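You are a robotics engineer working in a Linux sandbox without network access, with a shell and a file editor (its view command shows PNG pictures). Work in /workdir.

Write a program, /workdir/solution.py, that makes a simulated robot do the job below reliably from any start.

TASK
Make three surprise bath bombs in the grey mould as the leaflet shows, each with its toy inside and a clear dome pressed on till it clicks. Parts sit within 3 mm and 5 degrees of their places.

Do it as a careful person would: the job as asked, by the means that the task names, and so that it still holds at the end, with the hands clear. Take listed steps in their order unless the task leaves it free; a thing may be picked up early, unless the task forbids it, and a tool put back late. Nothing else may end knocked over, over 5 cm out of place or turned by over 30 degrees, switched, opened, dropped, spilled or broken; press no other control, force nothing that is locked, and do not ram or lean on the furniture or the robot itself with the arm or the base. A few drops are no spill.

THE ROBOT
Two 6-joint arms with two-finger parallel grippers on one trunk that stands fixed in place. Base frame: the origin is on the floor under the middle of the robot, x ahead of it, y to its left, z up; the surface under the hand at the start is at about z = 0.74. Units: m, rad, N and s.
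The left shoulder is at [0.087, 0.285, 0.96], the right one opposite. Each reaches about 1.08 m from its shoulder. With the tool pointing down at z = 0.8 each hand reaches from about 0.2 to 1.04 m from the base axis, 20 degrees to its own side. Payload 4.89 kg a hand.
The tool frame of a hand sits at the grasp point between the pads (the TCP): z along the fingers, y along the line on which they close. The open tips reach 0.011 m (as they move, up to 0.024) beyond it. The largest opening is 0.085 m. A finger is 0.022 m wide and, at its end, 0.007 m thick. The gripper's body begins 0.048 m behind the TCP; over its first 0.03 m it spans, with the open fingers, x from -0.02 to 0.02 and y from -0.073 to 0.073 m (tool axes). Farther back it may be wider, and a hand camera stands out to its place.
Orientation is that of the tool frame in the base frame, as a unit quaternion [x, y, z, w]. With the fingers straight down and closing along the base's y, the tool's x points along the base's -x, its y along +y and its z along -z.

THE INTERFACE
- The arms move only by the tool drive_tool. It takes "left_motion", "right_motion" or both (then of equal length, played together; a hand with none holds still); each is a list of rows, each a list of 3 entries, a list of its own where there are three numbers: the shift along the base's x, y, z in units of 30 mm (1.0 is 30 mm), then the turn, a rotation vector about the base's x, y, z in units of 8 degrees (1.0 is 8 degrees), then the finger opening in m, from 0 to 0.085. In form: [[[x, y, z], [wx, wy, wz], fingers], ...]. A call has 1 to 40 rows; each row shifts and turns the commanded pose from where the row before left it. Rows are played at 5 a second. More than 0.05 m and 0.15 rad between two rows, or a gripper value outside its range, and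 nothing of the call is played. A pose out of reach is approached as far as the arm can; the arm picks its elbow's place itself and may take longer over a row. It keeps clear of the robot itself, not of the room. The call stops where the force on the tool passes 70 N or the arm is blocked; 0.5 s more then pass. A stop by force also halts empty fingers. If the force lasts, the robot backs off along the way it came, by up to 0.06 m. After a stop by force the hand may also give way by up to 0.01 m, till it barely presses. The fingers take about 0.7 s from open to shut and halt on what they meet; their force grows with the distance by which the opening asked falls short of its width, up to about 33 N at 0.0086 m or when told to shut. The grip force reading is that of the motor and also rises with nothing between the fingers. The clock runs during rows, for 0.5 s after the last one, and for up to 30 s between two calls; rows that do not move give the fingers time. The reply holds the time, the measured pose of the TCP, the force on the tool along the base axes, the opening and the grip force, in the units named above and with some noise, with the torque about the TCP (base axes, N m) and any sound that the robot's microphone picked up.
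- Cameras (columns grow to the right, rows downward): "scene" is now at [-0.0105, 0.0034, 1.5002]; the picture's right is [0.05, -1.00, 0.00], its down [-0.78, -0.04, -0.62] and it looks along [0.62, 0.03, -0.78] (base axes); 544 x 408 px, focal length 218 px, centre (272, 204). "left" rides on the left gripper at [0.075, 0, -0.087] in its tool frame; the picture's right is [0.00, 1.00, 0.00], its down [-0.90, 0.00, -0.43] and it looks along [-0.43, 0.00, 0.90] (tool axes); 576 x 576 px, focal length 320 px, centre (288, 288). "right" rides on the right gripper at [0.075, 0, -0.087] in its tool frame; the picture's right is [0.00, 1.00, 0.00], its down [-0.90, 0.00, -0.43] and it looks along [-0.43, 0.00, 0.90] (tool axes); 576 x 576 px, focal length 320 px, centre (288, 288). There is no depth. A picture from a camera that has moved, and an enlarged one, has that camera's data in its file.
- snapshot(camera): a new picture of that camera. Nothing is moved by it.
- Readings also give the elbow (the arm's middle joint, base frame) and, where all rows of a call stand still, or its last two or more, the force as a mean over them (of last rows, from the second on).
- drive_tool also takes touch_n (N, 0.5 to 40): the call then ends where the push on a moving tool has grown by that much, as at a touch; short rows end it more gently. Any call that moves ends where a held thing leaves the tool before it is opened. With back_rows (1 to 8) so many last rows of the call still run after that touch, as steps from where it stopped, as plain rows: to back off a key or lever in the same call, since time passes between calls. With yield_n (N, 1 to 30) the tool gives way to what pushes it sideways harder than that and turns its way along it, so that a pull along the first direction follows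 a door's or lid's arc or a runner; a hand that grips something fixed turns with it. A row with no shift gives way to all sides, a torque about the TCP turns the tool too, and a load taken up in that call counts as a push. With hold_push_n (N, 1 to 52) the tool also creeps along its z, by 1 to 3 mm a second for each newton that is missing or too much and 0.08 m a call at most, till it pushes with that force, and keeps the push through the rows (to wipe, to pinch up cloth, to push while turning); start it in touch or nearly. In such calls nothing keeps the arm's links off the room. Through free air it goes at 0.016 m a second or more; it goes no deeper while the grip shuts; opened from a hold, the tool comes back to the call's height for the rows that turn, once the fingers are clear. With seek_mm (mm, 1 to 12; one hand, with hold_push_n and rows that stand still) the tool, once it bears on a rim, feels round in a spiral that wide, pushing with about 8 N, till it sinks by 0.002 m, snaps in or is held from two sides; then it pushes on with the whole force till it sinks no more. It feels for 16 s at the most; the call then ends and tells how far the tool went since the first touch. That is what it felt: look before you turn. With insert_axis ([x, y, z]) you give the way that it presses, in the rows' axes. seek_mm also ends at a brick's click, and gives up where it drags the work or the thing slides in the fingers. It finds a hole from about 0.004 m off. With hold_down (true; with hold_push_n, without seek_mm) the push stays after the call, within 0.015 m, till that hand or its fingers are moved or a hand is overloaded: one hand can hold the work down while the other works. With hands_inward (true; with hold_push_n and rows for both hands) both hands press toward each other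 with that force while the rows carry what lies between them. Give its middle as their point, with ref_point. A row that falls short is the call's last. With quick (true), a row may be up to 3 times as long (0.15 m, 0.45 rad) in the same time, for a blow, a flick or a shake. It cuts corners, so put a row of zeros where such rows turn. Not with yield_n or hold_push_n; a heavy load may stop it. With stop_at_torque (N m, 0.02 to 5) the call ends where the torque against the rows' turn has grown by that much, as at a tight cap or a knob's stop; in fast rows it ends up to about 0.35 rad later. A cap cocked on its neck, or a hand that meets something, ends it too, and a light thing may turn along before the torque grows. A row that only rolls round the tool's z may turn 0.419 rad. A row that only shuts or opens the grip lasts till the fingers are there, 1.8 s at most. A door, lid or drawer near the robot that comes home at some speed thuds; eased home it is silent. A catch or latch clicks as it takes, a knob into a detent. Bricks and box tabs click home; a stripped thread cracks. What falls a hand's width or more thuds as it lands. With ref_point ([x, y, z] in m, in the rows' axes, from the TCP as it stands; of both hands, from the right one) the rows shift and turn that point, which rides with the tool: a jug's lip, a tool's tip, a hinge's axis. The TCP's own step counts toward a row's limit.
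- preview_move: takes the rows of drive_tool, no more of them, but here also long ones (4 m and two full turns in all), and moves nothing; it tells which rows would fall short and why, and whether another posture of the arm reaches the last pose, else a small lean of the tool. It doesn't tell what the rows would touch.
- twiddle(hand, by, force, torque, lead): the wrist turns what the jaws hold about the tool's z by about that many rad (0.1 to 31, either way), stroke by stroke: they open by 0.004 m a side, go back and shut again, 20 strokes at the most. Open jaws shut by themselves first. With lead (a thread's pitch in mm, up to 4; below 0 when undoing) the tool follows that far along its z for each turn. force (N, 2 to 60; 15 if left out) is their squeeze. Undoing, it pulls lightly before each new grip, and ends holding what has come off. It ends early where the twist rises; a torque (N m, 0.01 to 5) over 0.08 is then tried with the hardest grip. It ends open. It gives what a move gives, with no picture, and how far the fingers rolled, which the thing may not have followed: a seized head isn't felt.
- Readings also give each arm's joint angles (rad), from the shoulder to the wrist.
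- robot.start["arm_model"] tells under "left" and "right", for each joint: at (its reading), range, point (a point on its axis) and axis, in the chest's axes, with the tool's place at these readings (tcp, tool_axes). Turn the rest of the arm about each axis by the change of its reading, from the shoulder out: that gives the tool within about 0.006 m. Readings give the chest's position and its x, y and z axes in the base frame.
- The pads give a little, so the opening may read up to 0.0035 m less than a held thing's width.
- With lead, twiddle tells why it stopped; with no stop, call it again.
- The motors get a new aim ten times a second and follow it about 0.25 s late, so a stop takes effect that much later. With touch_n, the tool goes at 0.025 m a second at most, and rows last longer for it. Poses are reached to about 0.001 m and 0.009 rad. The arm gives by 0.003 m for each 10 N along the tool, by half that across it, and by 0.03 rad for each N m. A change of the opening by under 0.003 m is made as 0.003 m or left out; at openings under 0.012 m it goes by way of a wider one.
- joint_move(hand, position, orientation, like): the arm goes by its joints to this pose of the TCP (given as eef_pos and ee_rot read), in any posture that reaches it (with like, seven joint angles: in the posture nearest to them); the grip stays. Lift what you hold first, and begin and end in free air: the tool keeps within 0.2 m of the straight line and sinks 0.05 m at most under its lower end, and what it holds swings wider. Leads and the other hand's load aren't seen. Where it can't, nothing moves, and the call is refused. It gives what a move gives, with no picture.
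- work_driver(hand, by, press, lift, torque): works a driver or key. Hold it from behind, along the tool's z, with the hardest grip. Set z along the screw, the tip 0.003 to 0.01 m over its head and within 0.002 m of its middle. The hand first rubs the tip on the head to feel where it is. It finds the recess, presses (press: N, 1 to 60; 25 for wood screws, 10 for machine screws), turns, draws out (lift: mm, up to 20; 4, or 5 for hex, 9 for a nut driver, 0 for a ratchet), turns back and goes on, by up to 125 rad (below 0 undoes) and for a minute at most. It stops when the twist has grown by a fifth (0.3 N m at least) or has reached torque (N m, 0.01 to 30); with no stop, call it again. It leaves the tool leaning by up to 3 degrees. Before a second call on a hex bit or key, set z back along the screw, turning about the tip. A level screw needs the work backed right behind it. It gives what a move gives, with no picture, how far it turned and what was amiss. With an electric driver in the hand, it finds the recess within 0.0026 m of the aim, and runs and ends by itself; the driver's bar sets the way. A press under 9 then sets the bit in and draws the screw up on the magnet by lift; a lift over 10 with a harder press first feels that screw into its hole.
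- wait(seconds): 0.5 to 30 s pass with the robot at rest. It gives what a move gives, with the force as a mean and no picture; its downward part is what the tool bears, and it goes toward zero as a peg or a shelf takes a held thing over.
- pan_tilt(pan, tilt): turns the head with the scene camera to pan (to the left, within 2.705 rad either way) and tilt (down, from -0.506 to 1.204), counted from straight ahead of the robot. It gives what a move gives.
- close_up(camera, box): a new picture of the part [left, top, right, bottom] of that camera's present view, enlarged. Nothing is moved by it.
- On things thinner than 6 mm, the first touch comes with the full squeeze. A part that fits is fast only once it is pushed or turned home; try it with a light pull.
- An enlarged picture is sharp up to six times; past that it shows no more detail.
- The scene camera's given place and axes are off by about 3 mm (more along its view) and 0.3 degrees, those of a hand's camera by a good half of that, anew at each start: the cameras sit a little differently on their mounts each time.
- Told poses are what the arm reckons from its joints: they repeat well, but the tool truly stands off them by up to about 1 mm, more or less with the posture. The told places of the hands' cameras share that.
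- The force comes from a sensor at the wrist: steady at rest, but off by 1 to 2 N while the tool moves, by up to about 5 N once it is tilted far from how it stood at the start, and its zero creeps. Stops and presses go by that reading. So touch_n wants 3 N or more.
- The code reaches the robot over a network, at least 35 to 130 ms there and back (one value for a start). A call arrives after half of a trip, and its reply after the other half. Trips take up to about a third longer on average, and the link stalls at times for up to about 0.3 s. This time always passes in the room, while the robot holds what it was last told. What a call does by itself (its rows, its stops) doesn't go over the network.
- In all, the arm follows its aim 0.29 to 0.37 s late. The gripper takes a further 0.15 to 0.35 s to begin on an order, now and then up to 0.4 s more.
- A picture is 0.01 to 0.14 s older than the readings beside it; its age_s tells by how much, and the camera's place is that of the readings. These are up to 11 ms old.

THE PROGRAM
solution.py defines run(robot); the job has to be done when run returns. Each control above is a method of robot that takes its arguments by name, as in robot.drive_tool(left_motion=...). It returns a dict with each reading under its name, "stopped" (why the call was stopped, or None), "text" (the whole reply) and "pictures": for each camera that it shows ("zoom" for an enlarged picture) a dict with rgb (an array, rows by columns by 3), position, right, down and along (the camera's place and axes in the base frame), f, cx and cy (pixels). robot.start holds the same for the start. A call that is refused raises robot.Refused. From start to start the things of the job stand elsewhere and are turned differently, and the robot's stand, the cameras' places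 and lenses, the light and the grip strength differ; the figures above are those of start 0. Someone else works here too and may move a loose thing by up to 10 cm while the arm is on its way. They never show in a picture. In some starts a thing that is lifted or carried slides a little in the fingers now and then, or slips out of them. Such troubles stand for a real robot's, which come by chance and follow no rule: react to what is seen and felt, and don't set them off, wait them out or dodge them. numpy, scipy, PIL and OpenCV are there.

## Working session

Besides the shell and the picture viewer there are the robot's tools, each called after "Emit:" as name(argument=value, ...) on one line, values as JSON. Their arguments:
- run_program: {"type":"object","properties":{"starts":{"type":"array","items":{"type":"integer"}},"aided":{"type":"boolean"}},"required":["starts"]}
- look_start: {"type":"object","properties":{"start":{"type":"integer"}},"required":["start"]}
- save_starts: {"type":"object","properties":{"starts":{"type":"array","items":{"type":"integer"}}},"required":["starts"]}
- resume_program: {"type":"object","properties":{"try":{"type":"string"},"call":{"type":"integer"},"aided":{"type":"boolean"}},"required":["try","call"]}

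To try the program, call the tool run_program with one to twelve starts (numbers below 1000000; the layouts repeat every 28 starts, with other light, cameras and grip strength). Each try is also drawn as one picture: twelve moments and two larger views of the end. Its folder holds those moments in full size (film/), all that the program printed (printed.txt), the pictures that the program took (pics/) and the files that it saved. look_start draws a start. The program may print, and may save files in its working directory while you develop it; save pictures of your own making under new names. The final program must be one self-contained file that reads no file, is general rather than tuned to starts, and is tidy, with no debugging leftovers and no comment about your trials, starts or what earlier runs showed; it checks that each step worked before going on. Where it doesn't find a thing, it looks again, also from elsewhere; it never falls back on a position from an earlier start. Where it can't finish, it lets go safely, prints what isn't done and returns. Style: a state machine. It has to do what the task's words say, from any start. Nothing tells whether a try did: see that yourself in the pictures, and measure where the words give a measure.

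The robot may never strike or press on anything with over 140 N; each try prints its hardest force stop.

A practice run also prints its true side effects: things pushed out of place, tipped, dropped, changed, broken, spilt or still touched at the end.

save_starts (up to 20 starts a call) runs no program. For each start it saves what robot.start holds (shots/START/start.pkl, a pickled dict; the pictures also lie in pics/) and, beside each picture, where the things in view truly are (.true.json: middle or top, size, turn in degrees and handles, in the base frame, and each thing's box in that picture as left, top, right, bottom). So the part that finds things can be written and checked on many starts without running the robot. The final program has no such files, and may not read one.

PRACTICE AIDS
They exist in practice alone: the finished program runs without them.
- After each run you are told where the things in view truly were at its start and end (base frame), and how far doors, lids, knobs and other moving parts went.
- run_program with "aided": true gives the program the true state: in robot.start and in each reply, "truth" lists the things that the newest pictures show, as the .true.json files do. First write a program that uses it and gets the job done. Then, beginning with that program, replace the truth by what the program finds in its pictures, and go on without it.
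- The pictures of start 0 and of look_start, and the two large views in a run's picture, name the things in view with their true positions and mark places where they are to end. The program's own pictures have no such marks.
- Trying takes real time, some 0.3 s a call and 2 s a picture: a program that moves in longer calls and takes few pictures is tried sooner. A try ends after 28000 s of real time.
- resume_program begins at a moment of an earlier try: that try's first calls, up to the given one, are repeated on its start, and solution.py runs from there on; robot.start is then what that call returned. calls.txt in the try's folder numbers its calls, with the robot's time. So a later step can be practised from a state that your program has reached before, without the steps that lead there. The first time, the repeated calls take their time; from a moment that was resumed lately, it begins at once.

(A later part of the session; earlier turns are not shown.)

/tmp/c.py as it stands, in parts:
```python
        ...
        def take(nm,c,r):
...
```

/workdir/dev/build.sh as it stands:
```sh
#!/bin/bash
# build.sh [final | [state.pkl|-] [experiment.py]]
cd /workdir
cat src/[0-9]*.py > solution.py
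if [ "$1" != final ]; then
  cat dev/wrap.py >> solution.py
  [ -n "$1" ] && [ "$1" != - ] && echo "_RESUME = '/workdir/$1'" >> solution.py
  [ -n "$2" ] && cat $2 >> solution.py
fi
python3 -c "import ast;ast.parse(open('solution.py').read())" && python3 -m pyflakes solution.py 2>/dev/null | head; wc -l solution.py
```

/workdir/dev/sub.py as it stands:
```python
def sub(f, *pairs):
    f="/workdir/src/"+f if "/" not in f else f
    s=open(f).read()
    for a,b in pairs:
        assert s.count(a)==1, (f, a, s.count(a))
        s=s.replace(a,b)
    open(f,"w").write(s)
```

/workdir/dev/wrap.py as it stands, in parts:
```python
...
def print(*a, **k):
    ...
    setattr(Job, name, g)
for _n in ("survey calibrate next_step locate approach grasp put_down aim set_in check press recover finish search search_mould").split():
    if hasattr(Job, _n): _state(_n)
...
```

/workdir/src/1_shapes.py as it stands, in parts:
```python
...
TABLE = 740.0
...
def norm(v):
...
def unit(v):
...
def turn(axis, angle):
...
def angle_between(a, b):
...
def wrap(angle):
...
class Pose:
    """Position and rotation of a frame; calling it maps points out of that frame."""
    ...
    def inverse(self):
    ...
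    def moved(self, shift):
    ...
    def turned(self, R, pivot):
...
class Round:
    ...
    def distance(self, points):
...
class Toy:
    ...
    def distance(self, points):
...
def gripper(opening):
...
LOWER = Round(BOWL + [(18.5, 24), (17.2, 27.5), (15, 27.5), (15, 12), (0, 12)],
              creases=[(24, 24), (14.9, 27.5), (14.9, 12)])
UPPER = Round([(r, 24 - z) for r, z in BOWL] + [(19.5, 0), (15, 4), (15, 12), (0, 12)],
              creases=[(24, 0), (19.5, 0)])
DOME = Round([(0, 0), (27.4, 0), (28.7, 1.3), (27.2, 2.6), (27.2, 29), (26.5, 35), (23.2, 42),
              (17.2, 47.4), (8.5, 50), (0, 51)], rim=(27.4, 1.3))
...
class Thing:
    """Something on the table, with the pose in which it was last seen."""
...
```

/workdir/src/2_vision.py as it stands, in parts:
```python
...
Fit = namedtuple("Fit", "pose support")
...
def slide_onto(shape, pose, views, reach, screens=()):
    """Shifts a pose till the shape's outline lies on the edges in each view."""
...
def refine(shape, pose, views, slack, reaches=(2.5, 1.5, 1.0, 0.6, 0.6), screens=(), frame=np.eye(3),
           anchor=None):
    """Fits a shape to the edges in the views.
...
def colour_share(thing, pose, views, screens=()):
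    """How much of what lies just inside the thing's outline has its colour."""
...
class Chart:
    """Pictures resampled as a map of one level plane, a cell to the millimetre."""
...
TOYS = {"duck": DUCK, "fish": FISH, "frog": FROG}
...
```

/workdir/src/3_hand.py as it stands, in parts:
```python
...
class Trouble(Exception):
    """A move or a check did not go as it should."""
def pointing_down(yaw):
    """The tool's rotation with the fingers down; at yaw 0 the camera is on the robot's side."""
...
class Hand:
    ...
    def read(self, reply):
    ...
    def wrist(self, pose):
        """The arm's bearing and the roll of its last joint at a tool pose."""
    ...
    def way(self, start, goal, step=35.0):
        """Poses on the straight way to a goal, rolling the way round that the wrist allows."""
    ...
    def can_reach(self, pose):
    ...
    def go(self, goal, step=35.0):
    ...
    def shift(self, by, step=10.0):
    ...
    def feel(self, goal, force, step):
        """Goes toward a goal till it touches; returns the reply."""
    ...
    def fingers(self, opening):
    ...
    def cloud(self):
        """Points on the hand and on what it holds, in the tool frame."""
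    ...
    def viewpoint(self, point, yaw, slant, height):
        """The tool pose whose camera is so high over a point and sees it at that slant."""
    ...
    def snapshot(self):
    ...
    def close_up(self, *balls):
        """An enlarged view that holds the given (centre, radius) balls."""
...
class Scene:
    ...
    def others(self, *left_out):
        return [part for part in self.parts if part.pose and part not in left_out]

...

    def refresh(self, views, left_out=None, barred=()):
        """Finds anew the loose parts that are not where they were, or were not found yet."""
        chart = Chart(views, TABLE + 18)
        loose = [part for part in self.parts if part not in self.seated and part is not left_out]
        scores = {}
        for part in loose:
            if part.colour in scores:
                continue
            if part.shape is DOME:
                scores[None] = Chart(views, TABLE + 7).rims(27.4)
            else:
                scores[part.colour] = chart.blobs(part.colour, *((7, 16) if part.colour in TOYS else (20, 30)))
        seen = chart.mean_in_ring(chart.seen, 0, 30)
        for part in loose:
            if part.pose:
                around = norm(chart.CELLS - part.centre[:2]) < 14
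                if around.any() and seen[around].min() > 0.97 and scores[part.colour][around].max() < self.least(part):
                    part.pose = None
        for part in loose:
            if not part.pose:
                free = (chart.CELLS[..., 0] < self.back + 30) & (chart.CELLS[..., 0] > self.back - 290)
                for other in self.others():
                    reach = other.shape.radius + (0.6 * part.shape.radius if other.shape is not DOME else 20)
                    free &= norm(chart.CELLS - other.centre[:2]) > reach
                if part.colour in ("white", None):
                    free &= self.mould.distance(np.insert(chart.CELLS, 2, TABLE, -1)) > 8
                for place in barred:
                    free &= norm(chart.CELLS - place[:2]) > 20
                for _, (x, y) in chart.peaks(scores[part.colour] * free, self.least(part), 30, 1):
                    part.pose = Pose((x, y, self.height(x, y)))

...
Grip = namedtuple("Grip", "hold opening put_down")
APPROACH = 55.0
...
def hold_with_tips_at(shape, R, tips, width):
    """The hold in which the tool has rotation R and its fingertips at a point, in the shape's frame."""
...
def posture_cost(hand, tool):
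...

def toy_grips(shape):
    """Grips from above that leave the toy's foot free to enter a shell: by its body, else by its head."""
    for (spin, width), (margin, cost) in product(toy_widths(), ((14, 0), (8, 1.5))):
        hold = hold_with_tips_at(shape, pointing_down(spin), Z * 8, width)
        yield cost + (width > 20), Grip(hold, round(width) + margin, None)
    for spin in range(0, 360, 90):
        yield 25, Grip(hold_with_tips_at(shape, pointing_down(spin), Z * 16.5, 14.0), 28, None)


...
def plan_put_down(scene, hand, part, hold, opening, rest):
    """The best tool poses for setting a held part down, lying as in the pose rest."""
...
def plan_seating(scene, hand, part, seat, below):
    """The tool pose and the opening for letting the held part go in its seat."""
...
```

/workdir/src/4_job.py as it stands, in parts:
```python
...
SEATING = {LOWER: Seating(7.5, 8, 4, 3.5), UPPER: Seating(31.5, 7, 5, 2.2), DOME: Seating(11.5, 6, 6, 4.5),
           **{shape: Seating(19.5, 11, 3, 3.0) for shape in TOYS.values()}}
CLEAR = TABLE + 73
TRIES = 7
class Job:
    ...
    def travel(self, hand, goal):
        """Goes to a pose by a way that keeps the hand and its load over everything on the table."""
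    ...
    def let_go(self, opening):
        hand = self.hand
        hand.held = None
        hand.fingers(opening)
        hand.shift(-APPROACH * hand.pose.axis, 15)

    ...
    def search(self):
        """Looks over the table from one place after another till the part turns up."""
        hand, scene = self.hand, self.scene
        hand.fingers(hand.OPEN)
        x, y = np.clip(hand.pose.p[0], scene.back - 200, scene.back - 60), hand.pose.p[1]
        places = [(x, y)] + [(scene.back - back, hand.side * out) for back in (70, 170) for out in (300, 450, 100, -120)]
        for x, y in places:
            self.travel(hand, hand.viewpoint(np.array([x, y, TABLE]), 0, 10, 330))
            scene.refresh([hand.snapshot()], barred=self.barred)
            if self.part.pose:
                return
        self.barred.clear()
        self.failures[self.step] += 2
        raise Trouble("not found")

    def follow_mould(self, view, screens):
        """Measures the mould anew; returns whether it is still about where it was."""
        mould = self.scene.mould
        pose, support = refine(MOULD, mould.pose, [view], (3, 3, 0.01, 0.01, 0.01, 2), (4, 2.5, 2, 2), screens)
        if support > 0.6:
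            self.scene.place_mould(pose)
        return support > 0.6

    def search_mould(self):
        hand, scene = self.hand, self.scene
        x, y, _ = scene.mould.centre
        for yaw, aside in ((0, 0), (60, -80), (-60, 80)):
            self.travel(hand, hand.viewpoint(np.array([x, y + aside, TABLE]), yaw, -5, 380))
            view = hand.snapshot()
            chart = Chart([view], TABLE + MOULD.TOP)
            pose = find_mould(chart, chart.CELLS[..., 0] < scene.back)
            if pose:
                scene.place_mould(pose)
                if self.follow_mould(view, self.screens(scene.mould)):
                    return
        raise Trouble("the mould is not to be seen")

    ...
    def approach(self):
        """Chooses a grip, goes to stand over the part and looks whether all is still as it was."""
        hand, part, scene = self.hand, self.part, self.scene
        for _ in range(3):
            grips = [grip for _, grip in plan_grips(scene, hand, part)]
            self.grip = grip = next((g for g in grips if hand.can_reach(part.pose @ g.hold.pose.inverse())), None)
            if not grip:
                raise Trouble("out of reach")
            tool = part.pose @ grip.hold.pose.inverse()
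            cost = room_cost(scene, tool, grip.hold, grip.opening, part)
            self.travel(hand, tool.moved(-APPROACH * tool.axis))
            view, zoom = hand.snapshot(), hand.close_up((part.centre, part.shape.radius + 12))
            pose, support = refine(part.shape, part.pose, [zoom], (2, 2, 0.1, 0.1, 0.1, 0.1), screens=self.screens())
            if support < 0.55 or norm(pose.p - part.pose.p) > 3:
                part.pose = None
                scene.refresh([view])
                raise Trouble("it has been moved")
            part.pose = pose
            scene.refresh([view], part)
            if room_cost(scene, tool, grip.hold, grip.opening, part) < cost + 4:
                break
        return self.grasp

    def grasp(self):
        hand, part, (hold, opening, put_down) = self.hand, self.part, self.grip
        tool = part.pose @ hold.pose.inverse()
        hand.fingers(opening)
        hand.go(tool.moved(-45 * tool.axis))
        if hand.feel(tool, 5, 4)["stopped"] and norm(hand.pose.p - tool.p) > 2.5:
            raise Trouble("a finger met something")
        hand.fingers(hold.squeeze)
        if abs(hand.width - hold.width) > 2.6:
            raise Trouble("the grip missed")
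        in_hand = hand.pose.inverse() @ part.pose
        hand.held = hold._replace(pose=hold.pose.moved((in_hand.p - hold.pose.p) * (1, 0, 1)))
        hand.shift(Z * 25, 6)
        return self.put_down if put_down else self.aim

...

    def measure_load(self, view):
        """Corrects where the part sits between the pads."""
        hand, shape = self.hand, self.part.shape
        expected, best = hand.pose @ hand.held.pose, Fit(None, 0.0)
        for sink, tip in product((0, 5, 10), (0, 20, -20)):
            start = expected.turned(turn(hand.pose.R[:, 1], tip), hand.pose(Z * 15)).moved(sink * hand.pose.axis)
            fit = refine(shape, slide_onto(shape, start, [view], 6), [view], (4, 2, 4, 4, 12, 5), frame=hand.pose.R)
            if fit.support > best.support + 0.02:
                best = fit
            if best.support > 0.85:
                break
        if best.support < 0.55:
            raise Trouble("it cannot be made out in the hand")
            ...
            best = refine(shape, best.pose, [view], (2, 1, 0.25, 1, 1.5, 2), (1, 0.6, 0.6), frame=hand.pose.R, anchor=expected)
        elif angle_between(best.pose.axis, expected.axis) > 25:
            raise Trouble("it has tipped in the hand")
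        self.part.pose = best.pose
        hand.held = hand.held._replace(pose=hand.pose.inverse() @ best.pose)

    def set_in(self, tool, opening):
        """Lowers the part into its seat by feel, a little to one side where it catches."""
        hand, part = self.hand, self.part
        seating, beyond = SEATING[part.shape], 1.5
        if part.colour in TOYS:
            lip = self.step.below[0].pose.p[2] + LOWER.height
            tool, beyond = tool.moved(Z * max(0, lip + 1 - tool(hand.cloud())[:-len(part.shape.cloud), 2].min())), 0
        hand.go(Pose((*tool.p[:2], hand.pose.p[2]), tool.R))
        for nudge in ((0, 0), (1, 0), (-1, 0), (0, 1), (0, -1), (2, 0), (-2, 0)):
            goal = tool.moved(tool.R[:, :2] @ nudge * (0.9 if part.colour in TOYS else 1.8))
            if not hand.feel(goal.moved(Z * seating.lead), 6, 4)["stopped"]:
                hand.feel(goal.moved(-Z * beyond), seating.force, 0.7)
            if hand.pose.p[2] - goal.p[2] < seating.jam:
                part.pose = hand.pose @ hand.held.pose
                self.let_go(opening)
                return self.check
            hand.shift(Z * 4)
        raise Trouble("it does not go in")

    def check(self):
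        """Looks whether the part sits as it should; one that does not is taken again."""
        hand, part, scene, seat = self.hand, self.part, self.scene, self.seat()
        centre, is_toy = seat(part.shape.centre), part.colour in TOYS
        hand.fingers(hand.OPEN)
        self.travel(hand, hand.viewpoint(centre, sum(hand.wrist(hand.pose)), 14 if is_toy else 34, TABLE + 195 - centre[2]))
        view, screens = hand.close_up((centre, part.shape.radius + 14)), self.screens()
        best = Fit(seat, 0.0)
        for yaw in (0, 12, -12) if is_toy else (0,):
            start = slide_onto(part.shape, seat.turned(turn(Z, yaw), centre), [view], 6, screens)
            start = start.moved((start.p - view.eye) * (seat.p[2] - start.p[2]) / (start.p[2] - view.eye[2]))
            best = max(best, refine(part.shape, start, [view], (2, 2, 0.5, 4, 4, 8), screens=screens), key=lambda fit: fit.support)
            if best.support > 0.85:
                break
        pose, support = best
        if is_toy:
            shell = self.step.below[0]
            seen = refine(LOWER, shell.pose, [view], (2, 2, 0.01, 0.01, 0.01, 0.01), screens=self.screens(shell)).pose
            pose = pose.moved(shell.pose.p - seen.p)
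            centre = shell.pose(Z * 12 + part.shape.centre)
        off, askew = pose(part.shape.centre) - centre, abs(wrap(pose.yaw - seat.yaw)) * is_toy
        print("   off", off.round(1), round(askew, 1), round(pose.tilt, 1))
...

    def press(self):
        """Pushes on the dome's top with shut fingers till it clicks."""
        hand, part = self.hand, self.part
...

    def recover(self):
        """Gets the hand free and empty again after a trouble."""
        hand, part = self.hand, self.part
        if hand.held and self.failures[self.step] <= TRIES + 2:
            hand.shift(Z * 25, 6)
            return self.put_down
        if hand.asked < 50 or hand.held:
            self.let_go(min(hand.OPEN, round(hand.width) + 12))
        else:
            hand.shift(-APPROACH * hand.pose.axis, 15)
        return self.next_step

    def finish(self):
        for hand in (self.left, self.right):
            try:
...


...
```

```bash
cd /workdir; python3 - <<'EOF'
import sys; sys.path.insert(0,'dev')
from sub import sub
sub('3_hand.py',
('''    for spin in range(0, 360, 90):
        yield 25, Grip(hold_with_tips_at(shape, pointing_down(spin), Z * 16.5, 14.0), 28, None)
''','''    for hold in head_holds(shape):
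        yield 12, Grip(hold, 26, None)
'''),
('''def toy_grips(shape):''','''def head_holds(shape):
    """Holds across a toy's head, which stands out of the shell that it sits in."""
    return [hold_with_tips_at(shape, pointing_down(spin), Z * 16.5, 14.0) for spin in (0, 180)]


def toy_grips(shape):'''),
('''                for other in self.others():
                    reach = other.shape.radius + (0.6 * part.shape.radius if other.shape is not DOME else 20)
                    free &= norm(chart.CELLS - other.centre[:2]) > reach
                if part.colour in ("white", None):
                    free &= self.mould.distance(np.insert(chart.CELLS, 2, TABLE, -1)) > 8
''','''                for other in self.others():
                    if other.colour == part.colour or (strict and other.colour in LOOK_ALIKES.get(part.colour, ())):
                        free &= norm(chart.CELLS - other.centre[:2]) > other.shape.radius + 0.6 * part.shape.radius
                if strict and part.colour in ("white", "frog", None):
                    free &= self.mould.distance(np.insert(chart.CELLS, 2, TABLE, -1)) > 8
'''),
('''def refresh(self, views, left_out=None, barred=()):''','''def refresh(self, views, left_out=None, barred=(), strict=True):'''),
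)
sub('2_vision.py', ('''TONE = ''','''LOOK_ALIKES = {"frog": ["green"], "green": ["frog"], "duck": ["yellow"], "yellow": ["duck"], "white": [None],
               None: ["pink", "blue", "green", "white", "yellow", "purple"]}
TONE = '''))
s=open('src/4_job.py').read()
a=s.index('    def grasp(self):'); b=s.index('    def measure_load')
s=s[:a]+'''    def take(self, hold, opening):
        """Comes down round the part and shuts the fingers on it."""
        hand, part = self.hand, self.part
        tool = part.pose @ hold.pose.inverse()
        hand.fingers(opening)
        hand.go(tool.moved(-45 * tool.axis))
        if hand.feel(tool, 5, 4)["stopped"] and norm(hand.pose.p - tool.p) > 2.5:
            raise Trouble("a finger met something")
        hand.fingers(hold.squeeze)
        if abs(hand.width - hold.width) > 2.6:
            raise Trouble("the grip missed")
        in_hand = hand.pose.inverse() @ part.pose
        hand.held = hold._replace(pose=hold.pose.moved((in_hand.p - hold.pose.p) * (1, 0, 1)))

    def grasp(self):
        self.take(self.grip.hold, self.grip.opening)
        self.part.pose = None
        self.hand.shift(Z * 25, 6)
        return self.put_down if self.grip.put_down else self.aim

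    def put_down(self):
        """Sets the held part down on a free place, from where it is taken afresh."""
        hand, hold = self.hand, self.hand.held
        rest, opening = self.grip.put_down or Pose(), round(hold.width) + 12
        tools = [tool for _, tool in plan_put_down(self.scene, hand, self.part, hold, opening, rest)]
        tool = next((t for t in tools if hand.can_reach(t)), None)
        if not tool:
            raise Trouble("no place to set it down")
        self.travel(hand, tool.moved(Z * 30))
        if not hand.feel(tool.moved(Z * 5), 4, 4)["stopped"]:
            hand.feel(tool.moved(-Z * 2), 3, 0.7)
        self.let_go(opening)
        self.failures[self.step] += 0.5
        return self.next_step

    def aim(self):
        """Carries the part to its cup and measures both, the one in the hand and what lies below."""
        hand, part, scene, below = self.hand, self.part, self.scene, self.step.below
        for looked_round in (False, True):
            _, (spin, opening, tool) = plan_seating(scene, hand, part, self.seat(), below)
            hover = tool.moved(-30 * unit(tool.R[:, 0] * (1, 1, 0)))
            self.travel(hand, hover.moved(Z * (CLEAR - hover(hand.cloud())[:, 2].min())))
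            load = Thing(part.name, part.shape, pose=hand.pose @ hand.held.pose)
            in_the_way = [load] if part.shape is not DOME else []
            if self.follow_mould(hand.snapshot(), in_the_way):
                break
            if looked_round:
                raise Trouble("the mould cannot be made out")
            self.search_mould()
        seat = self.seat()
        view = hand.close_up((load.centre, part.shape.radius + 9), (seat(Z * 8), 30))
        self.measure_load(view)
        for base in below[-1:] if part.shape is DOME else below:
            screens = self.screens(base) + in_the_way
            pose, support = refine(base.shape, base.pose, [view], (2, 2, 0.01, 0.01, 0.01, 0.01), screens=screens)
            if support < 0.5 or colour_share(base, pose, [view], screens) < 0.3:
                del scene.seated[base]
                raise Trouble(f"the {base.name} is not in its place")
            if base.shape in (LOWER, UPPER):
                seat = seat.moved((pose.p - base.pose.p) * (1, 1, 0))
                seat = seat.moved((pose.p - seat.p) * (1, 1, 0) * (0.5 if part.colour in TOYS else 1))
        tool = seat @ Pose(R=turn(Z, spin)) @ hand.held.pose.inverse()
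        return lambda: self.set_in(tool, opening)

'''+s[b:]
a=s.index('    def set_in(self'); b=s.index('    def press(self')
s=s[:a]+'''    def set_in(self, tool, opening):
        """Lowers the part into its seat by feel, a little to one side where it catches."""
        hand, part = self.hand, self.part
        seating, beyond = SEATING[part.shape], 1.5
        if part.colour in TOYS:
            lip = self.step.below[0].pose.p[2] + LOWER.height
            tips = tool(gripper(round(hand.width)).cloud)[:, 2].min()
            tool, beyond = tool.moved(Z * max(0, lip + 1 - tips)), 0
        hand.go(Pose((*tool.p[:2], hand.target.p[2]), tool.R), 20)
        for nudge in ((0, 0), (0, 0), (1, 0), (-1, 0), (0, 1), (0, -1), (2, 0), (-2, 0)):
            goal = tool.moved(1.6 * tool.R[:, :2] @ nudge * (1, 1, 0))
            if not hand.feel(goal.moved(Z * seating.lead), 6, 4)["stopped"]:
                lag = (hand.target.p - hand.pose.p) * (1, 1, 0)
                hand.feel(goal.moved(0.8 * lag - Z * beyond), seating.force, 0.7)
            if hand.pose.p[2] - goal.p[2] < seating.jam:
                self.let_go(opening)
                return self.check
            hand.shift(Z * 4)
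        raise Trouble("it does not go in")

    def check(self):
        """Looks whether the part sits as it should; one that does not is set right or taken again."""
        hand, part, scene = self.hand, self.part, self.scene
        centre, is_toy = self.seat()(part.shape.centre), part.colour in TOYS
        hand.fingers(hand.OPEN)
        self.travel(hand, hand.viewpoint(centre, sum(hand.wrist(hand.pose)), 10 if is_toy else 30, TABLE + 195 - centre[2]))
        if not self.follow_mould(hand.snapshot(), [part] * (part.shape is not DOME)):
            self.search_mould()
            raise Trouble("the mould has been moved")
        seat, best = self.seat(), Fit(None, -1.0)
        centre = seat(part.shape.centre)
        view = hand.close_up((centre, part.shape.radius + 14))
        for yaw in (0, 12, -12) if is_toy else (0,):
            start = slide_onto(part.shape, seat.turned(turn(Z, yaw), centre), [view], 7, self.screens())
            start = start.moved((start.p - view.eye) * (seat.p[2] - start.p[2]) / (start.p[2] - view.eye[2]))
            fit = refine(part.shape, start, [view], (2, 2, 0.3, 4, 4, 8), screens=self.screens())
            best = max(best, fit, key=lambda fit: fit.support)
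            if best.support > 0.85:
                break
        pose, support = best
        off, askew = pose(part.shape.centre) - centre, abs(wrap(pose.yaw - seat.yaw)) * is_toy
        print("   off", off.round(1), round(askew, 1), round(pose.tilt, 1), round(support, 2))
        if support < 0.6 or abs(off[2]) > 2.5 or pose.tilt > 4 or (norm(off[:2]) > 2.4 and not is_toy):
            raise Trouble("it does not sit right")
        part.pose = seat.moved(off * (1, 1, 0))
        if is_toy and (norm(off[:2]) > 1.3 + 0.2 * self.failures[self.step] or askew > 3):
            part.pose = Pose(part.pose.p, turn(Z, pose.yaw))
            return self.adjust
        scene.seated[part] = scene.mould.pose.inverse() @ part.pose
        return self.next_step

    def adjust(self):
        """Takes a toy in its shell by the head and sets it in the middle, facing the right way."""
        hand, seat = self.hand, self.seat()
        self.failures[self.step] += 0.5
        if self.failures[self.step] > TRIES:
            raise Trouble("it will not stay in the middle")
        hold = min(head_holds(self.part.shape), key=lambda hold: sum(
            posture_cost(hand, pose @ hold.pose.inverse()) for pose in (self.part.pose, seat)))
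        self.grip = Grip(hold, 32, None)
        self.travel(hand, (self.part.pose @ hold.pose.inverse()).moved(Z * APPROACH))
        self.take(hold, 32)
        tool = seat @ hand.held.pose.inverse()
        hand.shift(Z * 2.5, 1.5)
        hand.go(tool.moved(Z * 2.5), 1.5)
        hand.feel(tool.moved((hand.target.p - hand.pose.p) * (0.8, 0.8, 0)), 3, 0.7)
        self.let_go(26)
        return self.check

'''+s[b:]
a=s.index('    def recover(self'); b=s.index('    def finish(self')
s=s[:a]+'''    def recover(self):
        """Gets the hand free and empty again after a trouble."""
        hand = self.hand
        if hand.held:
            return self.put_down
        if hand.asked < hand.width - 1:
            hand.fingers(min(hand.OPEN, round(hand.width) + 12))
        if hand.pose(hand.cloud())[:, 2].min() < CLEAR - 10:
            hand.shift(-APPROACH * hand.pose.axis, 15)
        return self.next_step

'''+s[b:]
open('src/4_job.py','w').write(s)
sub('4_job.py',
('''        hand = self.hand
        hand.held = None
        hand.fingers(opening)
''','''        hand = self.hand
        self.part.pose, hand.held = hand.pose @ hand.held.pose, None
        hand.fingers(opening)
'''),
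('''        self.part.pose = best.pose
        hand.held = hand.held._replace(pose=hand.pose.inverse() @ best.pose)
''','''        hand.held = hand.held._replace(pose=hand.pose.inverse() @ best.pose)
        if angle_between(best.pose.axis, expected.axis) > 25:
            raise Trouble("it has tipped in the hand")
'''),
('''        elif angle_between(best.pose.axis, expected.axis) > 25:
            raise Trouble("it has tipped in the hand")
''',''),
('''    def follow_mould(self, view, screens):''','''    def follow_mould(self, view, in_the_way=()):'''),
('''        mould = self.scene.mould
        pose, support''','''        mould = self.scene.mould
        screens = self.screens(mould) + list(in_the_way)
        pose, support'''),
('''if self.follow_mould(view, self.screens(scene.mould)):''','''if self.follow_mould(view):'''),
('''scene.refresh([hand.snapshot()], barred=self.barred)
            if self.part.pose:
                return
''','''view = hand.snapshot()
            scene.refresh([view], barred=self.barred)
            scene.refresh([view], [part for part in scene.parts if part is not self.part], self.barred, strict=False)
            if self.part.pose:
                return
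'''),
('scene.refresh([view], part)','scene.refresh([view], [part])'),
)
sub('3_hand.py', ('left_out=None, barred','left_out=(), barred'),('part is not left_out]','part not in left_out]'),
('''        chart = Chart(views, TABLE + 18)
        loose = [part for part in self.parts if part not in self.seated and part not in left_out]
        scores = {}
''','''        chart = Chart(views, TABLE + 18)
        loose = [part for part in self.parts if part not in self.seated and part not in left_out]
        scores = {}
'''))
sub('/workdir/dev/wrap.py',('set_in check press','set_in check adjust press'))
EOF
dev/build.sh
```

```text
1610 solution.py
```

Emit:
run_program(starts=[7], aided=true)

```text
start 7: the program crashed; ended at 668 s after 368 calls; force stops 0; side effects: bomb dome2 is still touched; picture: runs/018_start7/film.png
truly, at the start (base frame, m): three cup mould middle [0.673, -0.053, 0.749], turned 82.0 degrees; lower shell middle [0.576, 0.15, 0.761], turned -103.0 degrees; tiny toy duck middle [0.587, -0.361, 0.758], turned 134.0 degrees; upper shell middle [0.683, 0.22, 0.759], turned -19.0 degrees; lower shell middle [0.625, 0.32, 0.761], turned -90.0 degrees; tiny toy fish middle [0.603, -0.308, 0.758], turned 10.0 degrees; upper shell middle [0.715, 0.15, 0.759], turned -90.0 degrees; lower shell middle [0.592, 0.232, 0.761], turned 167.0 degrees; tiny toy frog middle [0.561, -0.284, 0.758], turned 114.0 degrees; upper shell middle [0.727, 0.306, 0.759], turned -144.0 degrees; mould dome middle [0.676, -0.243, 0.773], turned -39.0 degrees; mould dome middle [0.672, -0.341, 0.773], turned -51.0 degrees; mould dome middle [0.707, -0.444, 0.773], turned -171.0 degrees; shell board middle [0.67, 0.235, 0.744], turned -90.0 degrees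; kitchen scale tare button middle [0.817, 0.34, 0.759], slid to -0.0 (shut 0.0, open 0.002); kitchen scale middle [0.903, 0.395, 0.749], turned -90.0 degrees
truly, at the end (base frame, m): three cup mould middle [0.672, -0.053, 0.749], turned 81.0 degrees; lower shell middle [0.655, -0.13, 0.761], turned -127.0 degrees; upper shell middle [0.655, -0.13, 0.783], turned -43.0 degrees; lower shell middle [0.666, -0.052, 0.761], turned -113.0 degrees; upper shell middle [0.666, -0.051, 0.783], turned -99.0 degrees; lower shell middle [0.678, 0.027, 0.761], turned 141.0 degrees; upper shell middle [0.678, 0.028, 0.783], turned -174.0 degrees; mould dome middle [0.676, -0.243, 0.773], turned -39.0 degrees; mould dome middle [0.672, -0.341, 0.773], turned -51.0 degrees; mould dome middle [0.657, -0.129, 0.787], turned -143.0 degrees; toy and dome board middle [0.656, -0.354, 0.744], turned -92.0 degrees; leaflet middle [0.882, -0.06, 0.873], turned -90.0 degrees; strip and cover board middle [0.72, -0.322, 0.558], turned -90.0 degrees; shell board middle [0.67, 0.235, 0.744], turned -90.0 degrees; measuring jug middle [0.865, -0.475, 0.812], turned -90.0 degrees; fizzer board middle [0.72, 0.202, 0.554], turned -90.0 degrees
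truly, parts that move: kitchen scale tare button slides from 0 (shut) to 2 (open) mm: -0 at the start, -0 to -0 on the way, -0 at the end
98    off [-1.3  0.6  0.1] 0.0 0.4 0.96
145    off [-0.7 -0.6  0.2] 0.0 0.4 0.96
190    off [-1.3 -0.3  0.1] 0.0 0.3 0.94
243    off [-0.5  0.6  0. ] 0.7 0.7 0.97
289    off [-1.  -1.4 -0.1] 0.1 0.6 0.95
312    off [ 0.3  0.5 -0.1] 0.4 0.6 0.98
359    off [-0.5 -0.5  0.1] 0.0 0.3 0.99
410    off [-1.3  0.6  0.1] 0.0 0.7 1.0
472    off [-1.6 -0.1  0.1] 0.0 0.6 1.0
537 purple upper shell: the mould has been moved
597    off [ 0.7 -0.8  0.2] 0.0 1.2 1.0
668 dome for the pink cup: it does not go in
Traceback (most recent call last):
  File "solution.py", line 1609, in run
    (_EXP or Job.run)(job); _print("real %.0f s" % (time.time() - t0))
    ~~~~~~~~~~~~~~~~~^^^^^
  File "solution.py", line 1122, in run
    state = state()
  File "solution.py", line 1582, in g
    out = f(self, *a, **k)
  File "solution.py", line 1344, in put_down
    tools = [tool for _, tool in plan_put_down(self.scene, hand, self.part, hold, opening, rest)]
                                 ~~~~~~~~~~~~~^^^^^^^^^^^^^^^^^^^^^^^^^^^^^^^^^^^^^^^^^^^^^^^^^^
  File "solution.py", line 1054, in plan_put_down
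    for (cost, spot), yaw in product(sorted(free_spots(scene, part), key=lambda pair: pair[0])[:12], range(0, 360, 30)):
                                     ~~~~~~^^^^^^^^^^^^^^^^^^^^^^^^^^^^^^^^^^^^^^^^^^^^^^^^^^^
  File "solution.py", line 1043, in free_spots
    x, y = scene.back + x, part.centre[1] + y
                           ^^^^^^^^^^^
  File "solution.py", line 371, in centre
    return self.pose(self.shape.centre)
           ~~~~~~~~~^^^^^^^^^^^^^^^^^^^
TypeError: 'NoneType' object is not callable
```

```bash
cd /workdir; awk '$1>=190' runs/018_start7/log.txt | grep -v "tool \[\|APPROACH\|GRASP\|SET_IN" | cut -c1-150 | sed -n '1,200p' | awk '$1<312 || $1>470'
```

```text
 190 #97    fit f025 Mould [672.1 -51.2 740. ] t0.0 y81.3 s0.82 err [-0.9  1.8 -0.2] true t0 y82.0
 190 #98    fit f026 Round [677.1  28.5 747.6] t0.3 y51.6 s0.94 err [-1.   0.5  0.4] true t0 y141.0
 190 #98 PRINT    off [-1.3 -0.3  0.1] 0.0 0.3 0.94
 196 #99 LOCATE duck w 85.2
 204 #103    fit f027 Toy [ 586.1 -361.2  747. ] t0.4 y133.9 s0.99 err [-0.9 -0.2 -0.5] true t0 y134.0
 209 #107    fit f028 Toy [ 586.  -360.7  747.5] t0.0 y133.9 s0.98 err [-1.   0.3 -0. ] true t0 y134.0
 222 #112 AIM duck w 16.0
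 227 #114    fit f029 Mould [672.5 -53.3 740. ] t0.0 y81.6 s0.95 err [-0.5 -0.3 -0.2] true t0 y82.0
 227 #115    fit f030 Toy [ 634.5 -150.4  814.4] t0.7 y51.6 s0.98 err [-0.6  0.6  0.9] true t0 y52.0
 227 #115    fit f031 Toy [ 634.1 -150.8  813.8] t0.2 y51.7 s0.97 err [-0.9  0.3  0.3] true t0 y52.0
 227 #115    fit f032 Round [ 653.8 -130.5  747.5] t0.0 y51.6 s0.97 err [-0.2 -0.5  0.3] true t0 y-127.0
 227 #115    goal [ 655.7 -130.   792.3] lean 0.4 held [-1.5 -0.4 32.7] planned [ 0.   0.  32.2]
 231 #117    drive [ 655.5 -128.1  811.7] F [-0.1, -0.2, 0.4] w 16.0  
 235 #118    drive [ 654.9 -130.   800.7] F [0.2, 0.1, 0.3] w 16.0  
 238 #120 CHECK duck w 28.1
 243 #123    fit f033 Mould [672.4 -53.5 740. ] t0.0 y81.6 s1.00 err [-0.6 -0.5 -0.2] true t0 y82.0
 243 #124    fit f034 Toy [ 654.4 -131.2  759.6] t0.7 y50.9 s0.97 err [-0.7 -0.1  0.1] true t0 y51.0
 243 #124 PRINT    off [-0.5  0.6  0. ] 0.7 0.7 0.97
 243 #124 LOCATE fish w 85.2
 251 #128    fit f035 Toy [ 601.8 -308.5  746.2] t0.4 y9.5 s0.97 err [-1.2 -0.5 -1.3] true t0 y10.0
 256 #132    fit f036 Toy [ 600.9 -308.4  747.5] t0.0 y9.5 s0.93 err [-2.1 -0.4 -0. ] true t0 y10.0
 268 #137 AIM fish w 16.0
 273 #139    fit f037 Mould [671.2 -53.8 740. ] t0.0 y81.7 s0.90 err [-1.8 -0.8 -0.2] true t0 y82.0
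 273 #140    fit f038 Toy [685.1 -26.1 812.8] t1.7 y50.9 s0.90 err [-0.2 -0.2 -1.8] true t0 y52.0
 273 #140    fit f039 Toy [684.3 -26.9 814.2] t0.6 y51.1 s0.86 err [-0.7 -0.9 -0.3] true t0 y52.0
 273 #140    fit f040 Round [664.9 -52.6 747.5] t0.0 y51.7 s0.98 err [-1.1 -0.6  0.3] true t0 y-113.0
 273 #140    goal [664.9 -53.3 793.3] lean 0.5 held [-1.3  0.4 33.7] planned [ 0.   0.  32.2]
 278 #142    drive [663.8 -51.9 812.3] F [0.4, 0.0, 0.3] w 16.0  
 282 #143    drive [665.4 -53.7 801.7] F [0.6, -0.1, 0.6] w 16.0  
 285 #145 CHECK fish w 28.1
 289 #148    fit f041 Mould [671.6 -53.3 740. ] t0.0 y81.5 s0.99 err [-1.4 -0.3 -0.2] true t0 y82.0
 289 #149    fit f042 Toy [664.6 -53.9 759.5] t0.6 y51.6 s0.95 err [-1.3 -0.8 -0. ] true t0 y52.0
 289 #149 PRINT    off [-1.  -1.4 -0.1] 0.1 0.6 0.95
 289 #149 ADJUST fish w 85.2
 298 #153    drive [664.5 -52.9 800. ] F [-0.1, 0.2, 0.7] w 32.0  
 304 #157    drive [666.4 -51.9 800.7] F [0.3, 0.2, 0.3] w 13.9  
 308 #159 CHECK fish w 26.0
 472 #250    fit f069 Mould [672.7 -51.4 740. ] t0.0 y81.4 s0.67 err [-0.3  1.6 -0.2] true t0 y82.0
 472 #251    fit f070 Round [665.3 -50.7 771.7] t0.6 y51.1 s1.00 err [-0.8  0.4  0.7] true t0 y-99.0
 472 #251 PRINT    off [-1.6 -0.1  0.1] 0.0 0.6 1.0
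 472 #251 LOCATE purple upper shell w 84.8
 480 #255    fit f071 Round [727.2 306.1 747.6] t0.4 y0.6 s1.00 err [0.1 0.1 0.6] true t0 y-144.0
 484 #259    fit f072 Round [726.8 305.9 747.6] t0.0 y0.6 s1.00 err [-0.2 -0.1  0.6] true t0 y-144.0
 495 #264 AIM purple upper shell w 47.6
 501 #266    fit f073 Mould [671.5 -51.9 740. ] t0.0 y81.6 s0.91 err [-1.5  1.1 -0.2] true t0 y82.0
 501 #267    fit f074 Round [704.4  14.  813.5] t0.7 y-23.5 s0.99 err [-0.5 -0.1  0.5] true t0 y-168.0
 501 #267    fit f075 Round [704.7  13.9 813.2] t0.4 y-23.7 s1.00 err [-0.4 -0.1  0.2] true t0 y-168.0
 501 #267    fit f076 Round [676.7  28.  747.5] t0.0 y51.6 s0.98 err [-1.3  0.   0.3] true t0 y141.0
 501 #267    fit f077 Toy [677.5  27.2 759.5] t0.0 y51.6 s0.81 err [-0.5  0.2  0. ] true t0 y51.0
 501 #267    goal [675.8  28.4 795.2] lean 0.3 held [-1.1  0.1 23.7] planned [ 0.   0.  23.7]
 505 #269    drive [673.9  25.4 801.9] F [0.2, 0.3, 0.1] w 47.6  
 508 #270    drive [675.6  27.1 798.8] F [0.2, -0.1, 0.9] w 47.6 stopped in row 10 (left hand): the force on the tool changed by as much as was asked;
 510 #272    drive [674.2  25.4 801.3] F [0.2, 0.0, -0.1] w 47.6  
 512 #273    drive [675.5  26.8 798.8] F [0.4, 0.0, 0.6] w 47.6 stopped in row 9 (left hand): the force on the tool changed by as much as was asked; t
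 514 #275    drive [672.6  26.1 801.2] F [0.5, -0.1, -0.2] w 47.6  
 517 #276    drive [673.7  27.9 798.6] F [0.3, 0.6, 1.3] w 47.6 stopped in row 9 (left hand): the force on the tool changed by as much as was asked; t
 519 #278    drive [675.4  24.9 801.3] F [0.3, 0.0, -0.3] w 47.6  
 521 #279    drive [677.   26.3 798.6] F [-0.1, 0.3, 1.6] w 47.6 stopped in row 8 (left hand): the force on the tool changed by as much as was asked; 
 523 #281    drive [674.6  27.3 801.7] F [0.5, 0.2, -0.2] w 47.6  
 526 #282    drive [675.9  29.  795.5] F [0.0, 0.2, 0.5] w 47.6 stopped in row 14 (left hand): the force on the tool changed by as much as was asked; 
 530 #284 CHECK purple upper shell w 60.0
 534 #287    fit f078 Mould [670.8 -51.5 740. ] t0.0 y81.5 s0.58 err [-2.2  1.5 -0.2] true t0 y82.0
 534 #287 SEARCH_MOULD purple upper shell w 84.8
 537 #289    fit f079 Mould [671.7 -52.4 740. ] t0.0 y81.7 s0.73 err [-1.3  0.6 -0.2] true t0 y82.0
 537 #289 PRINT purple upper shell: the mould has been moved
 537 #289 RECOVER purple upper shell w 84.8
 537 #289 LOCATE purple upper shell w 84.8
 547 #293    fit f080 Round [677.5  28.6 771.9] t0.7 y-1.3 s1.00 err [-0.6 -0.3  0.9] true t0 y-167.0
 550 #297    fit f081 Round [676.9  28.5 771.9] t0.0 y-1.3 s1.00 err [-1.1 -0.5  0.9] true t0 y-167.0
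 562 #302 AIM purple upper shell w 47.9
 564 #304    fit f082 Mould [671.4 -51.8 740. ] t0.0 y81.7 s0.91 err [-1.6  1.2 -0.2] true t0 y82.0
 564 #305    fit f083 Round [703.2  13.7 812.3] t0.6 y-8.8 s0.96 err [-0.8 -0.5  0.3] true t0 y-174.0
 564 #305    fit f084 Round [703.4  13.6 812.2] t0.5 y-8.5 s0.96 err [-0.7 -0.4  0.2] true t0 y-174.0
 564 #305    fit f085 Round [676.7  26.5 747.5] t0.0 y51.7 s0.98 err [-0.3  0.5  0.3] true t0 y142.0
 564 #305    fit f086 Toy [677.6  26.  759.5] t0.0 y51.7 s0.86 err [-0.4 -0.   0. ] true t0 y52.0
 564 #305    goal [676.5  26.5 794. ] lean 0.2 held [-0.3  0.1 22.5] planned [ 0.   0.  23.7]
 569 #307    drive [674.3  24.3 800.2] F [0.4, -0.2, 0.1] w 47.9  
 571 #308    drive [675.6  25.2 798.1] F [0.4, -0.1, 1.3] w 47.9 stopped in row 10 (left hand): the force on the tool changed by as much as was asked;
 573 #310    drive [674.4  23.9 799.6] F [0.2, 0.2, -0.4] w 47.9  
 575 #311    drive [675.3  25.2 797.9] F [0.6, 0.6, 0.7] w 47.9 stopped in row 8 (left hand): the force on the tool changed by as much as was asked; t
 577 #313    drive [673.2  25.1 799.8] F [0.2, 0.6, -0.2] w 47.9  
 579 #314    drive [674.1  25.2 797.9] F [0.2, 0.3, 0.8] w 47.9 stopped in row 7 (left hand): the force on the tool changed by as much as was asked; t
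 582 #316    drive [676.2  23.3 800. ] F [-0.2, 0.5, -0.4] w 47.9  
 584 #317    drive [676.6  24.1 797.8] F [-0.2, 0.6, 1.2] w 47.9 stopped in row 9 (left hand): the force on the tool changed by as much as was asked; 
 586 #319    drive [675.2  25.3 800.4] F [0.6, -0.1, 0.0] w 47.9  
 589 #320    drive [676.5  27.9 794.3] F [0.1, 0.4, 1.5] w 47.9 stopped in row 14 (left hand): the force on the tool changed by as much as was asked; 
 593 #322 CHECK purple upper shell w 60.4
 597 #325    fit f087 Mould [670.5 -51.3 740. ] t0.0 y81.5 s0.60 err [-2.5  1.7 -0.2] true t0 y82.0
 597 #326    fit f088 Round [677.4  27.8 771.7] t1.2 y51.3 s1.00 err [-0.9 -0.1  0.7] true t0 y-174.0
 597 #326 PRINT    off [ 0.7 -0.8  0.2] 0.0 1.2 1.0
 602 #327 LOCATE dome for the pink cup w 85.2
 610 #331    fit f089 Round [ 705.  -444.1  748.9] t0.3 y2.8 s0.93 err [-1.9 -0.2  1.4] true t0 y-171.0
 614 #335    fit f090 Round [ 705.4 -444.2  747.5] t0.0 y2.8 s0.75 err [-1.6 -0.2  0. ] true t0 y-171.0
 626 #340 AIM dome for the pink cup w 52.9
 632 #342    fit f091 Mould [671.1 -53.4 740. ] t0.0 y81.5 s0.85 err [-1.9 -0.4 -0.2] true t0 y82.0
 632 #343    fit f092 Round [ 680.8 -119.   814.9] t1.0 y36.3 s0.53 err [-1.5 -0.7  0.4] true t0 y-143.0
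 632 #343    fit f093 Round [ 676.2 -118.5  815.9] t18.9 y36.5 s0.33 err [2.  2.4 0. ] true t0 y-143.0
 632 #343    fit f094 Round [ 682.7 -118.   814.8] t15.8 y36.2 s0.54 err [-5.8 -2.3 -0.6] true t0 y-143.0
 632 #343    fit f095 Round [ 681.8 -118.8  813.8] t0.5 y35.5 s0.55 err [-0.4 -0.7 -0.7] true t0 y-143.0
 632 #343    fit f096 Round [ 680.5 -118.8  812.1] t14.0 y36.2 s0.37 err [ 4.4  1.1 -3.1] true t0 y-143.0
 632 #343    fit f097 Round [ 684.4 -117.   810. ] t16.7 y36.5 s0.43 err [-4.3 -2.1 -5.6] true t0 y-143.0
 632 #343    fit f098 Round [ 684.6 -116.7  810.5] t0.9 y35.8 s0.48 err [ 2.9  1.5 -4. ] true t0 y-143.0
 632 #343    fit f099 Round [ 678.9 -119.6  811.4] t19.7 y36.4 s0.37 err [ 4.8  1.7 -4.5] true t0 y-143.0
 632 #343    fit f100 Round [ 684.8 -117.   808.8] t19.3 y37.2 s0.36 err [-4.9 -2.4 -7.1] true t0 y-143.0
 632 #343    fit f101 Round [ 681.3 -119.2  814.7] t0.2 y36.3 s0.57 err [-0.8 -1.3  0.2] true t0 y-143.0
 632 #343    fit f102 Round [ 653.3 -131.1  771.5] t0.0 y51.5 s0.78 err [-1.7 -0.1  0.5] true t0 y-42.0
 632 #343    goal [ 651.6 -131.4  785.2] lean 0.4 held [-1.7 -0.6 33.7] planned [ 0.   0.  31.9]
 637 #345    drive [ 651.7 -132.1  792.5] F [0.2, -0.1, 0.0] w 54.4  
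 639 #346    drive [ 651.8 -131.6  790.9] F [0.0, -0.1, 0.8] w 54.7 stopped in row 6 (right hand): the force on the tool changed by as much as was ask
 641 #348    drive [ 651.7 -131.7  790.9] F [0.2, 0.2, -0.2] w 54.7  
 643 #349    drive [ 651.8 -131.6  790.9] F [-0.3, 0.2, 1.1] w 54.7 stopped in row 6 (right hand): the force on the tool changed by as much as was ask
 645 #351    drive [ 649.7 -132.5  791.1] F [0.2, -0.4, -0.2] w 54.7  
 647 #352    drive [ 649.7 -132.4  791.1] F [-0.4, -0.3, 1.1] w 54.7 stopped in row 6 (right hand): the force on the tool changed by as much as was as
 649 #354    drive [ 653.1 -130.9  791. ] F [0.3, -0.5, 0.7] w 54.7  
 651 #355    drive [ 653.1 -130.9  791. ] F [0.3, -0.3, 0.5] w 54.7 stopped in row 6 (right hand): the force on the tool changed by as much as was ask
 653 #357    drive [ 651.  -130.9  791. ] F [0.5, -0.2, -0.1] w 54.7  
 655 #358    drive [ 651.2 -129.8  791. ] F [0.9, 0.1, 0.7] w 54.7 stopped in row 6 (right hand): the force on the tool changed by as much as was aske
 657 #360    drive [ 651.9 -133.1  791.2] F [0.5, -0.2, 0.2] w 54.7  
 659 #361    drive [ 652.  -133.1  790.9] F [0.6, -0.7, 0.2] w 54.7 stopped in row 6 (right hand): the force on the tool changed by as much as was ask
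 661 #363    drive [ 649.2 -132.8  791.3] F [2.4, 0.3, 0.6] w 54.7  
 663 #364    drive [ 648.9 -132.6  790.9] F [1.3, -0.1, 0.5] w 54.7 stopped in row 6 (right hand): the force on the tool changed by as much as was ask
 665 #366    drive [ 654.2 -131.2  790.7] F [-0.2, -0.4, 0.1] w 54.7  
 667 #367    drive [ 654.3 -130.7  790.6] F [-0.1, -0.4, 0.3] w 54.7 stopped in row 6 (right hand): the force on the tool changed by as much as was as
 668 #368 PRINT dome for the pink cup: it does not go in
 668 #368 RECOVER dome for the pink cup w 54.7
 668 #368 PUT_DOWN dome for the pink cup w 54.7
```

```bash
cd /workdir; grep -l "snap'" runs/*/printed.txt; grep -il "heard: snap" runs/*/printed.txt; for f in $(grep -il "heard: snap" runs/*/printed.txt); do grep -n -B14 -A3 "heard: snap" $f | cut -c1-260 | head -60; done; cd runs/018_start7;  python3 ../../dev/sheet.py 3 576 f078_check.jpg f090_approach.jpg f101_aim.jpg f102_aim.jpg f077_aim.jpg f089_locate.jpg
```

```text
runs/006_start7/printed.txt
runs/006_start7/printed.txt
2-duck 90 44.0 [(0.002, 0.0231), (0.006, 0.0231), (0.01, 0.0231), (0.013, 0.0177), (0.015, 0.0156), (0.017, 0.0139), (0.019, 0.0112)] tiny toy duck [0.595, -0.364, 0.758] y133 t0
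3-fish 0 10.0 [(0.002, 0.0168), (0.006, 0.0163), (0.01, 0.016), (0.013, 0.0156), (0.015, 0.0148), (0.017, 0.0139), (0.019, 0.0133)] tiny toy fish [0.602, -0.307, 0.758] y10 t0
4-fish 90 -80.0 [(0.002, 0.0231), (0.006, 0.0231), (0.01, 0.0231), (0.013, 0.018), (0.015, 0.0163), (0.017, 0.0139), (0.019, 0.008)] tiny toy fish [0.61, -0.306, 0.758] y10 t0
5-frog 0 -66.0 [(0.002, 0.0163), (0.006, 0.0163), (0.01, 0.016), (0.013, 0.0151), (0.015, 0.0148), (0.017, 0.0139), (0.019, 0.0136)] tiny toy frog [0.563, -0.284, 0.758] y114 t0
6-frog 90 24.0 [(0.002, 0.0231), (0.006, 0.0231), (0.01, 0.0231), (0.013, 0.018), (0.015, 0.0168), (0.017, 0.0148), (0.019, 0.0124)] tiny toy frog [0.564, -0.284, 0.758] y114 t0
7-grip t 235.2 pos [0.677, -0.2431, 0.7794] F [-0.3, -0.3, 3.3] T [0.0, 0.01, 0.0] w 0.0524 gf 24.1 []
8-set t 242.5 pos [0.6679, -0.0522, 0.784] F [-0.1, 0.2, 0.4] T [-0.02, -0.03, 0.0] w 0.0556 gf 35.2 ['stopped in row 10 (right hand): the force on the tool change']
9-three cup mould [0.673, -0.053, 0.749] y82 t0; mould dome [0.667, -0.052, 0.778] y-40 t0; mould dome [0.672, -0.341, 0.773] y-51 t0
10-push t 243.8 pos [0.6679, -0.0522, 0.784] F [-0.1, -0.1, 2.8] T [0.01, 0.0, -0.01] w 0.0556 gf 34.4 []
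11-push t 245.1 pos [0.668, -0.0521, 0.7839] F [-1.3, -0.5, 6.9] T [-0.03, 0.05, 0.0] w 0.0556 gf 34.6 []
12-push t 246.3 pos [0.6681, -0.0521, 0.7839] F [-2.0, -0.7, 9.2] T [-0.05, 0.06, 0.01] w 0.0556 gf 35.4 []
13-push t 247.6 pos [0.6681, -0.052, 0.7838] F [-3.2, -1.4, 13.5] T [-0.05, 0.08, 0.01] w 0.0556 gf 34.7 []
14-push t 248.8 pos [0.6682, -0.0519, 0.7838] F [-3.6, -1.6, 15.8] T [-0.09, 0.15, 0.0] w 0.0556 gf 34.9 []
15-push t 250.1 pos [0.6683, -0.0519, 0.7837] F [-5.0, -2.4, 19.8] T [-0.06, 0.15, 0.0] w 0.0556 gf 34.9 []
16:push t 251.4 pos [0.6674, -0.0524, 0.7828] F [-6.8, -3.6, 20.4] T [-0.05, 0.14, -0.01] w 0.0556 gf 34.6 ['heard: snap']
17-push t 252.7 pos [0.6675, -0.0524, 0.7827] F [-6.0, -3.4, 24.2] T [-0.04, 0.17, 0.01] w 0.0556 gf 34.9 []
18-push t 253.9 pos [0.6675, -0.0524, 0.7826] F [-6.6, -3.4, 26.3] T [-0.06, 0.11, 0.05] w 0.0556 gf 34.8 []
19-push t 255.2 pos [0.6678, -0.0523, 0.7818] F [-6.8, -3.5, 26.7] T [-0.04, 0.03, 0.08] w 0.0556 gf 33.9 []
```

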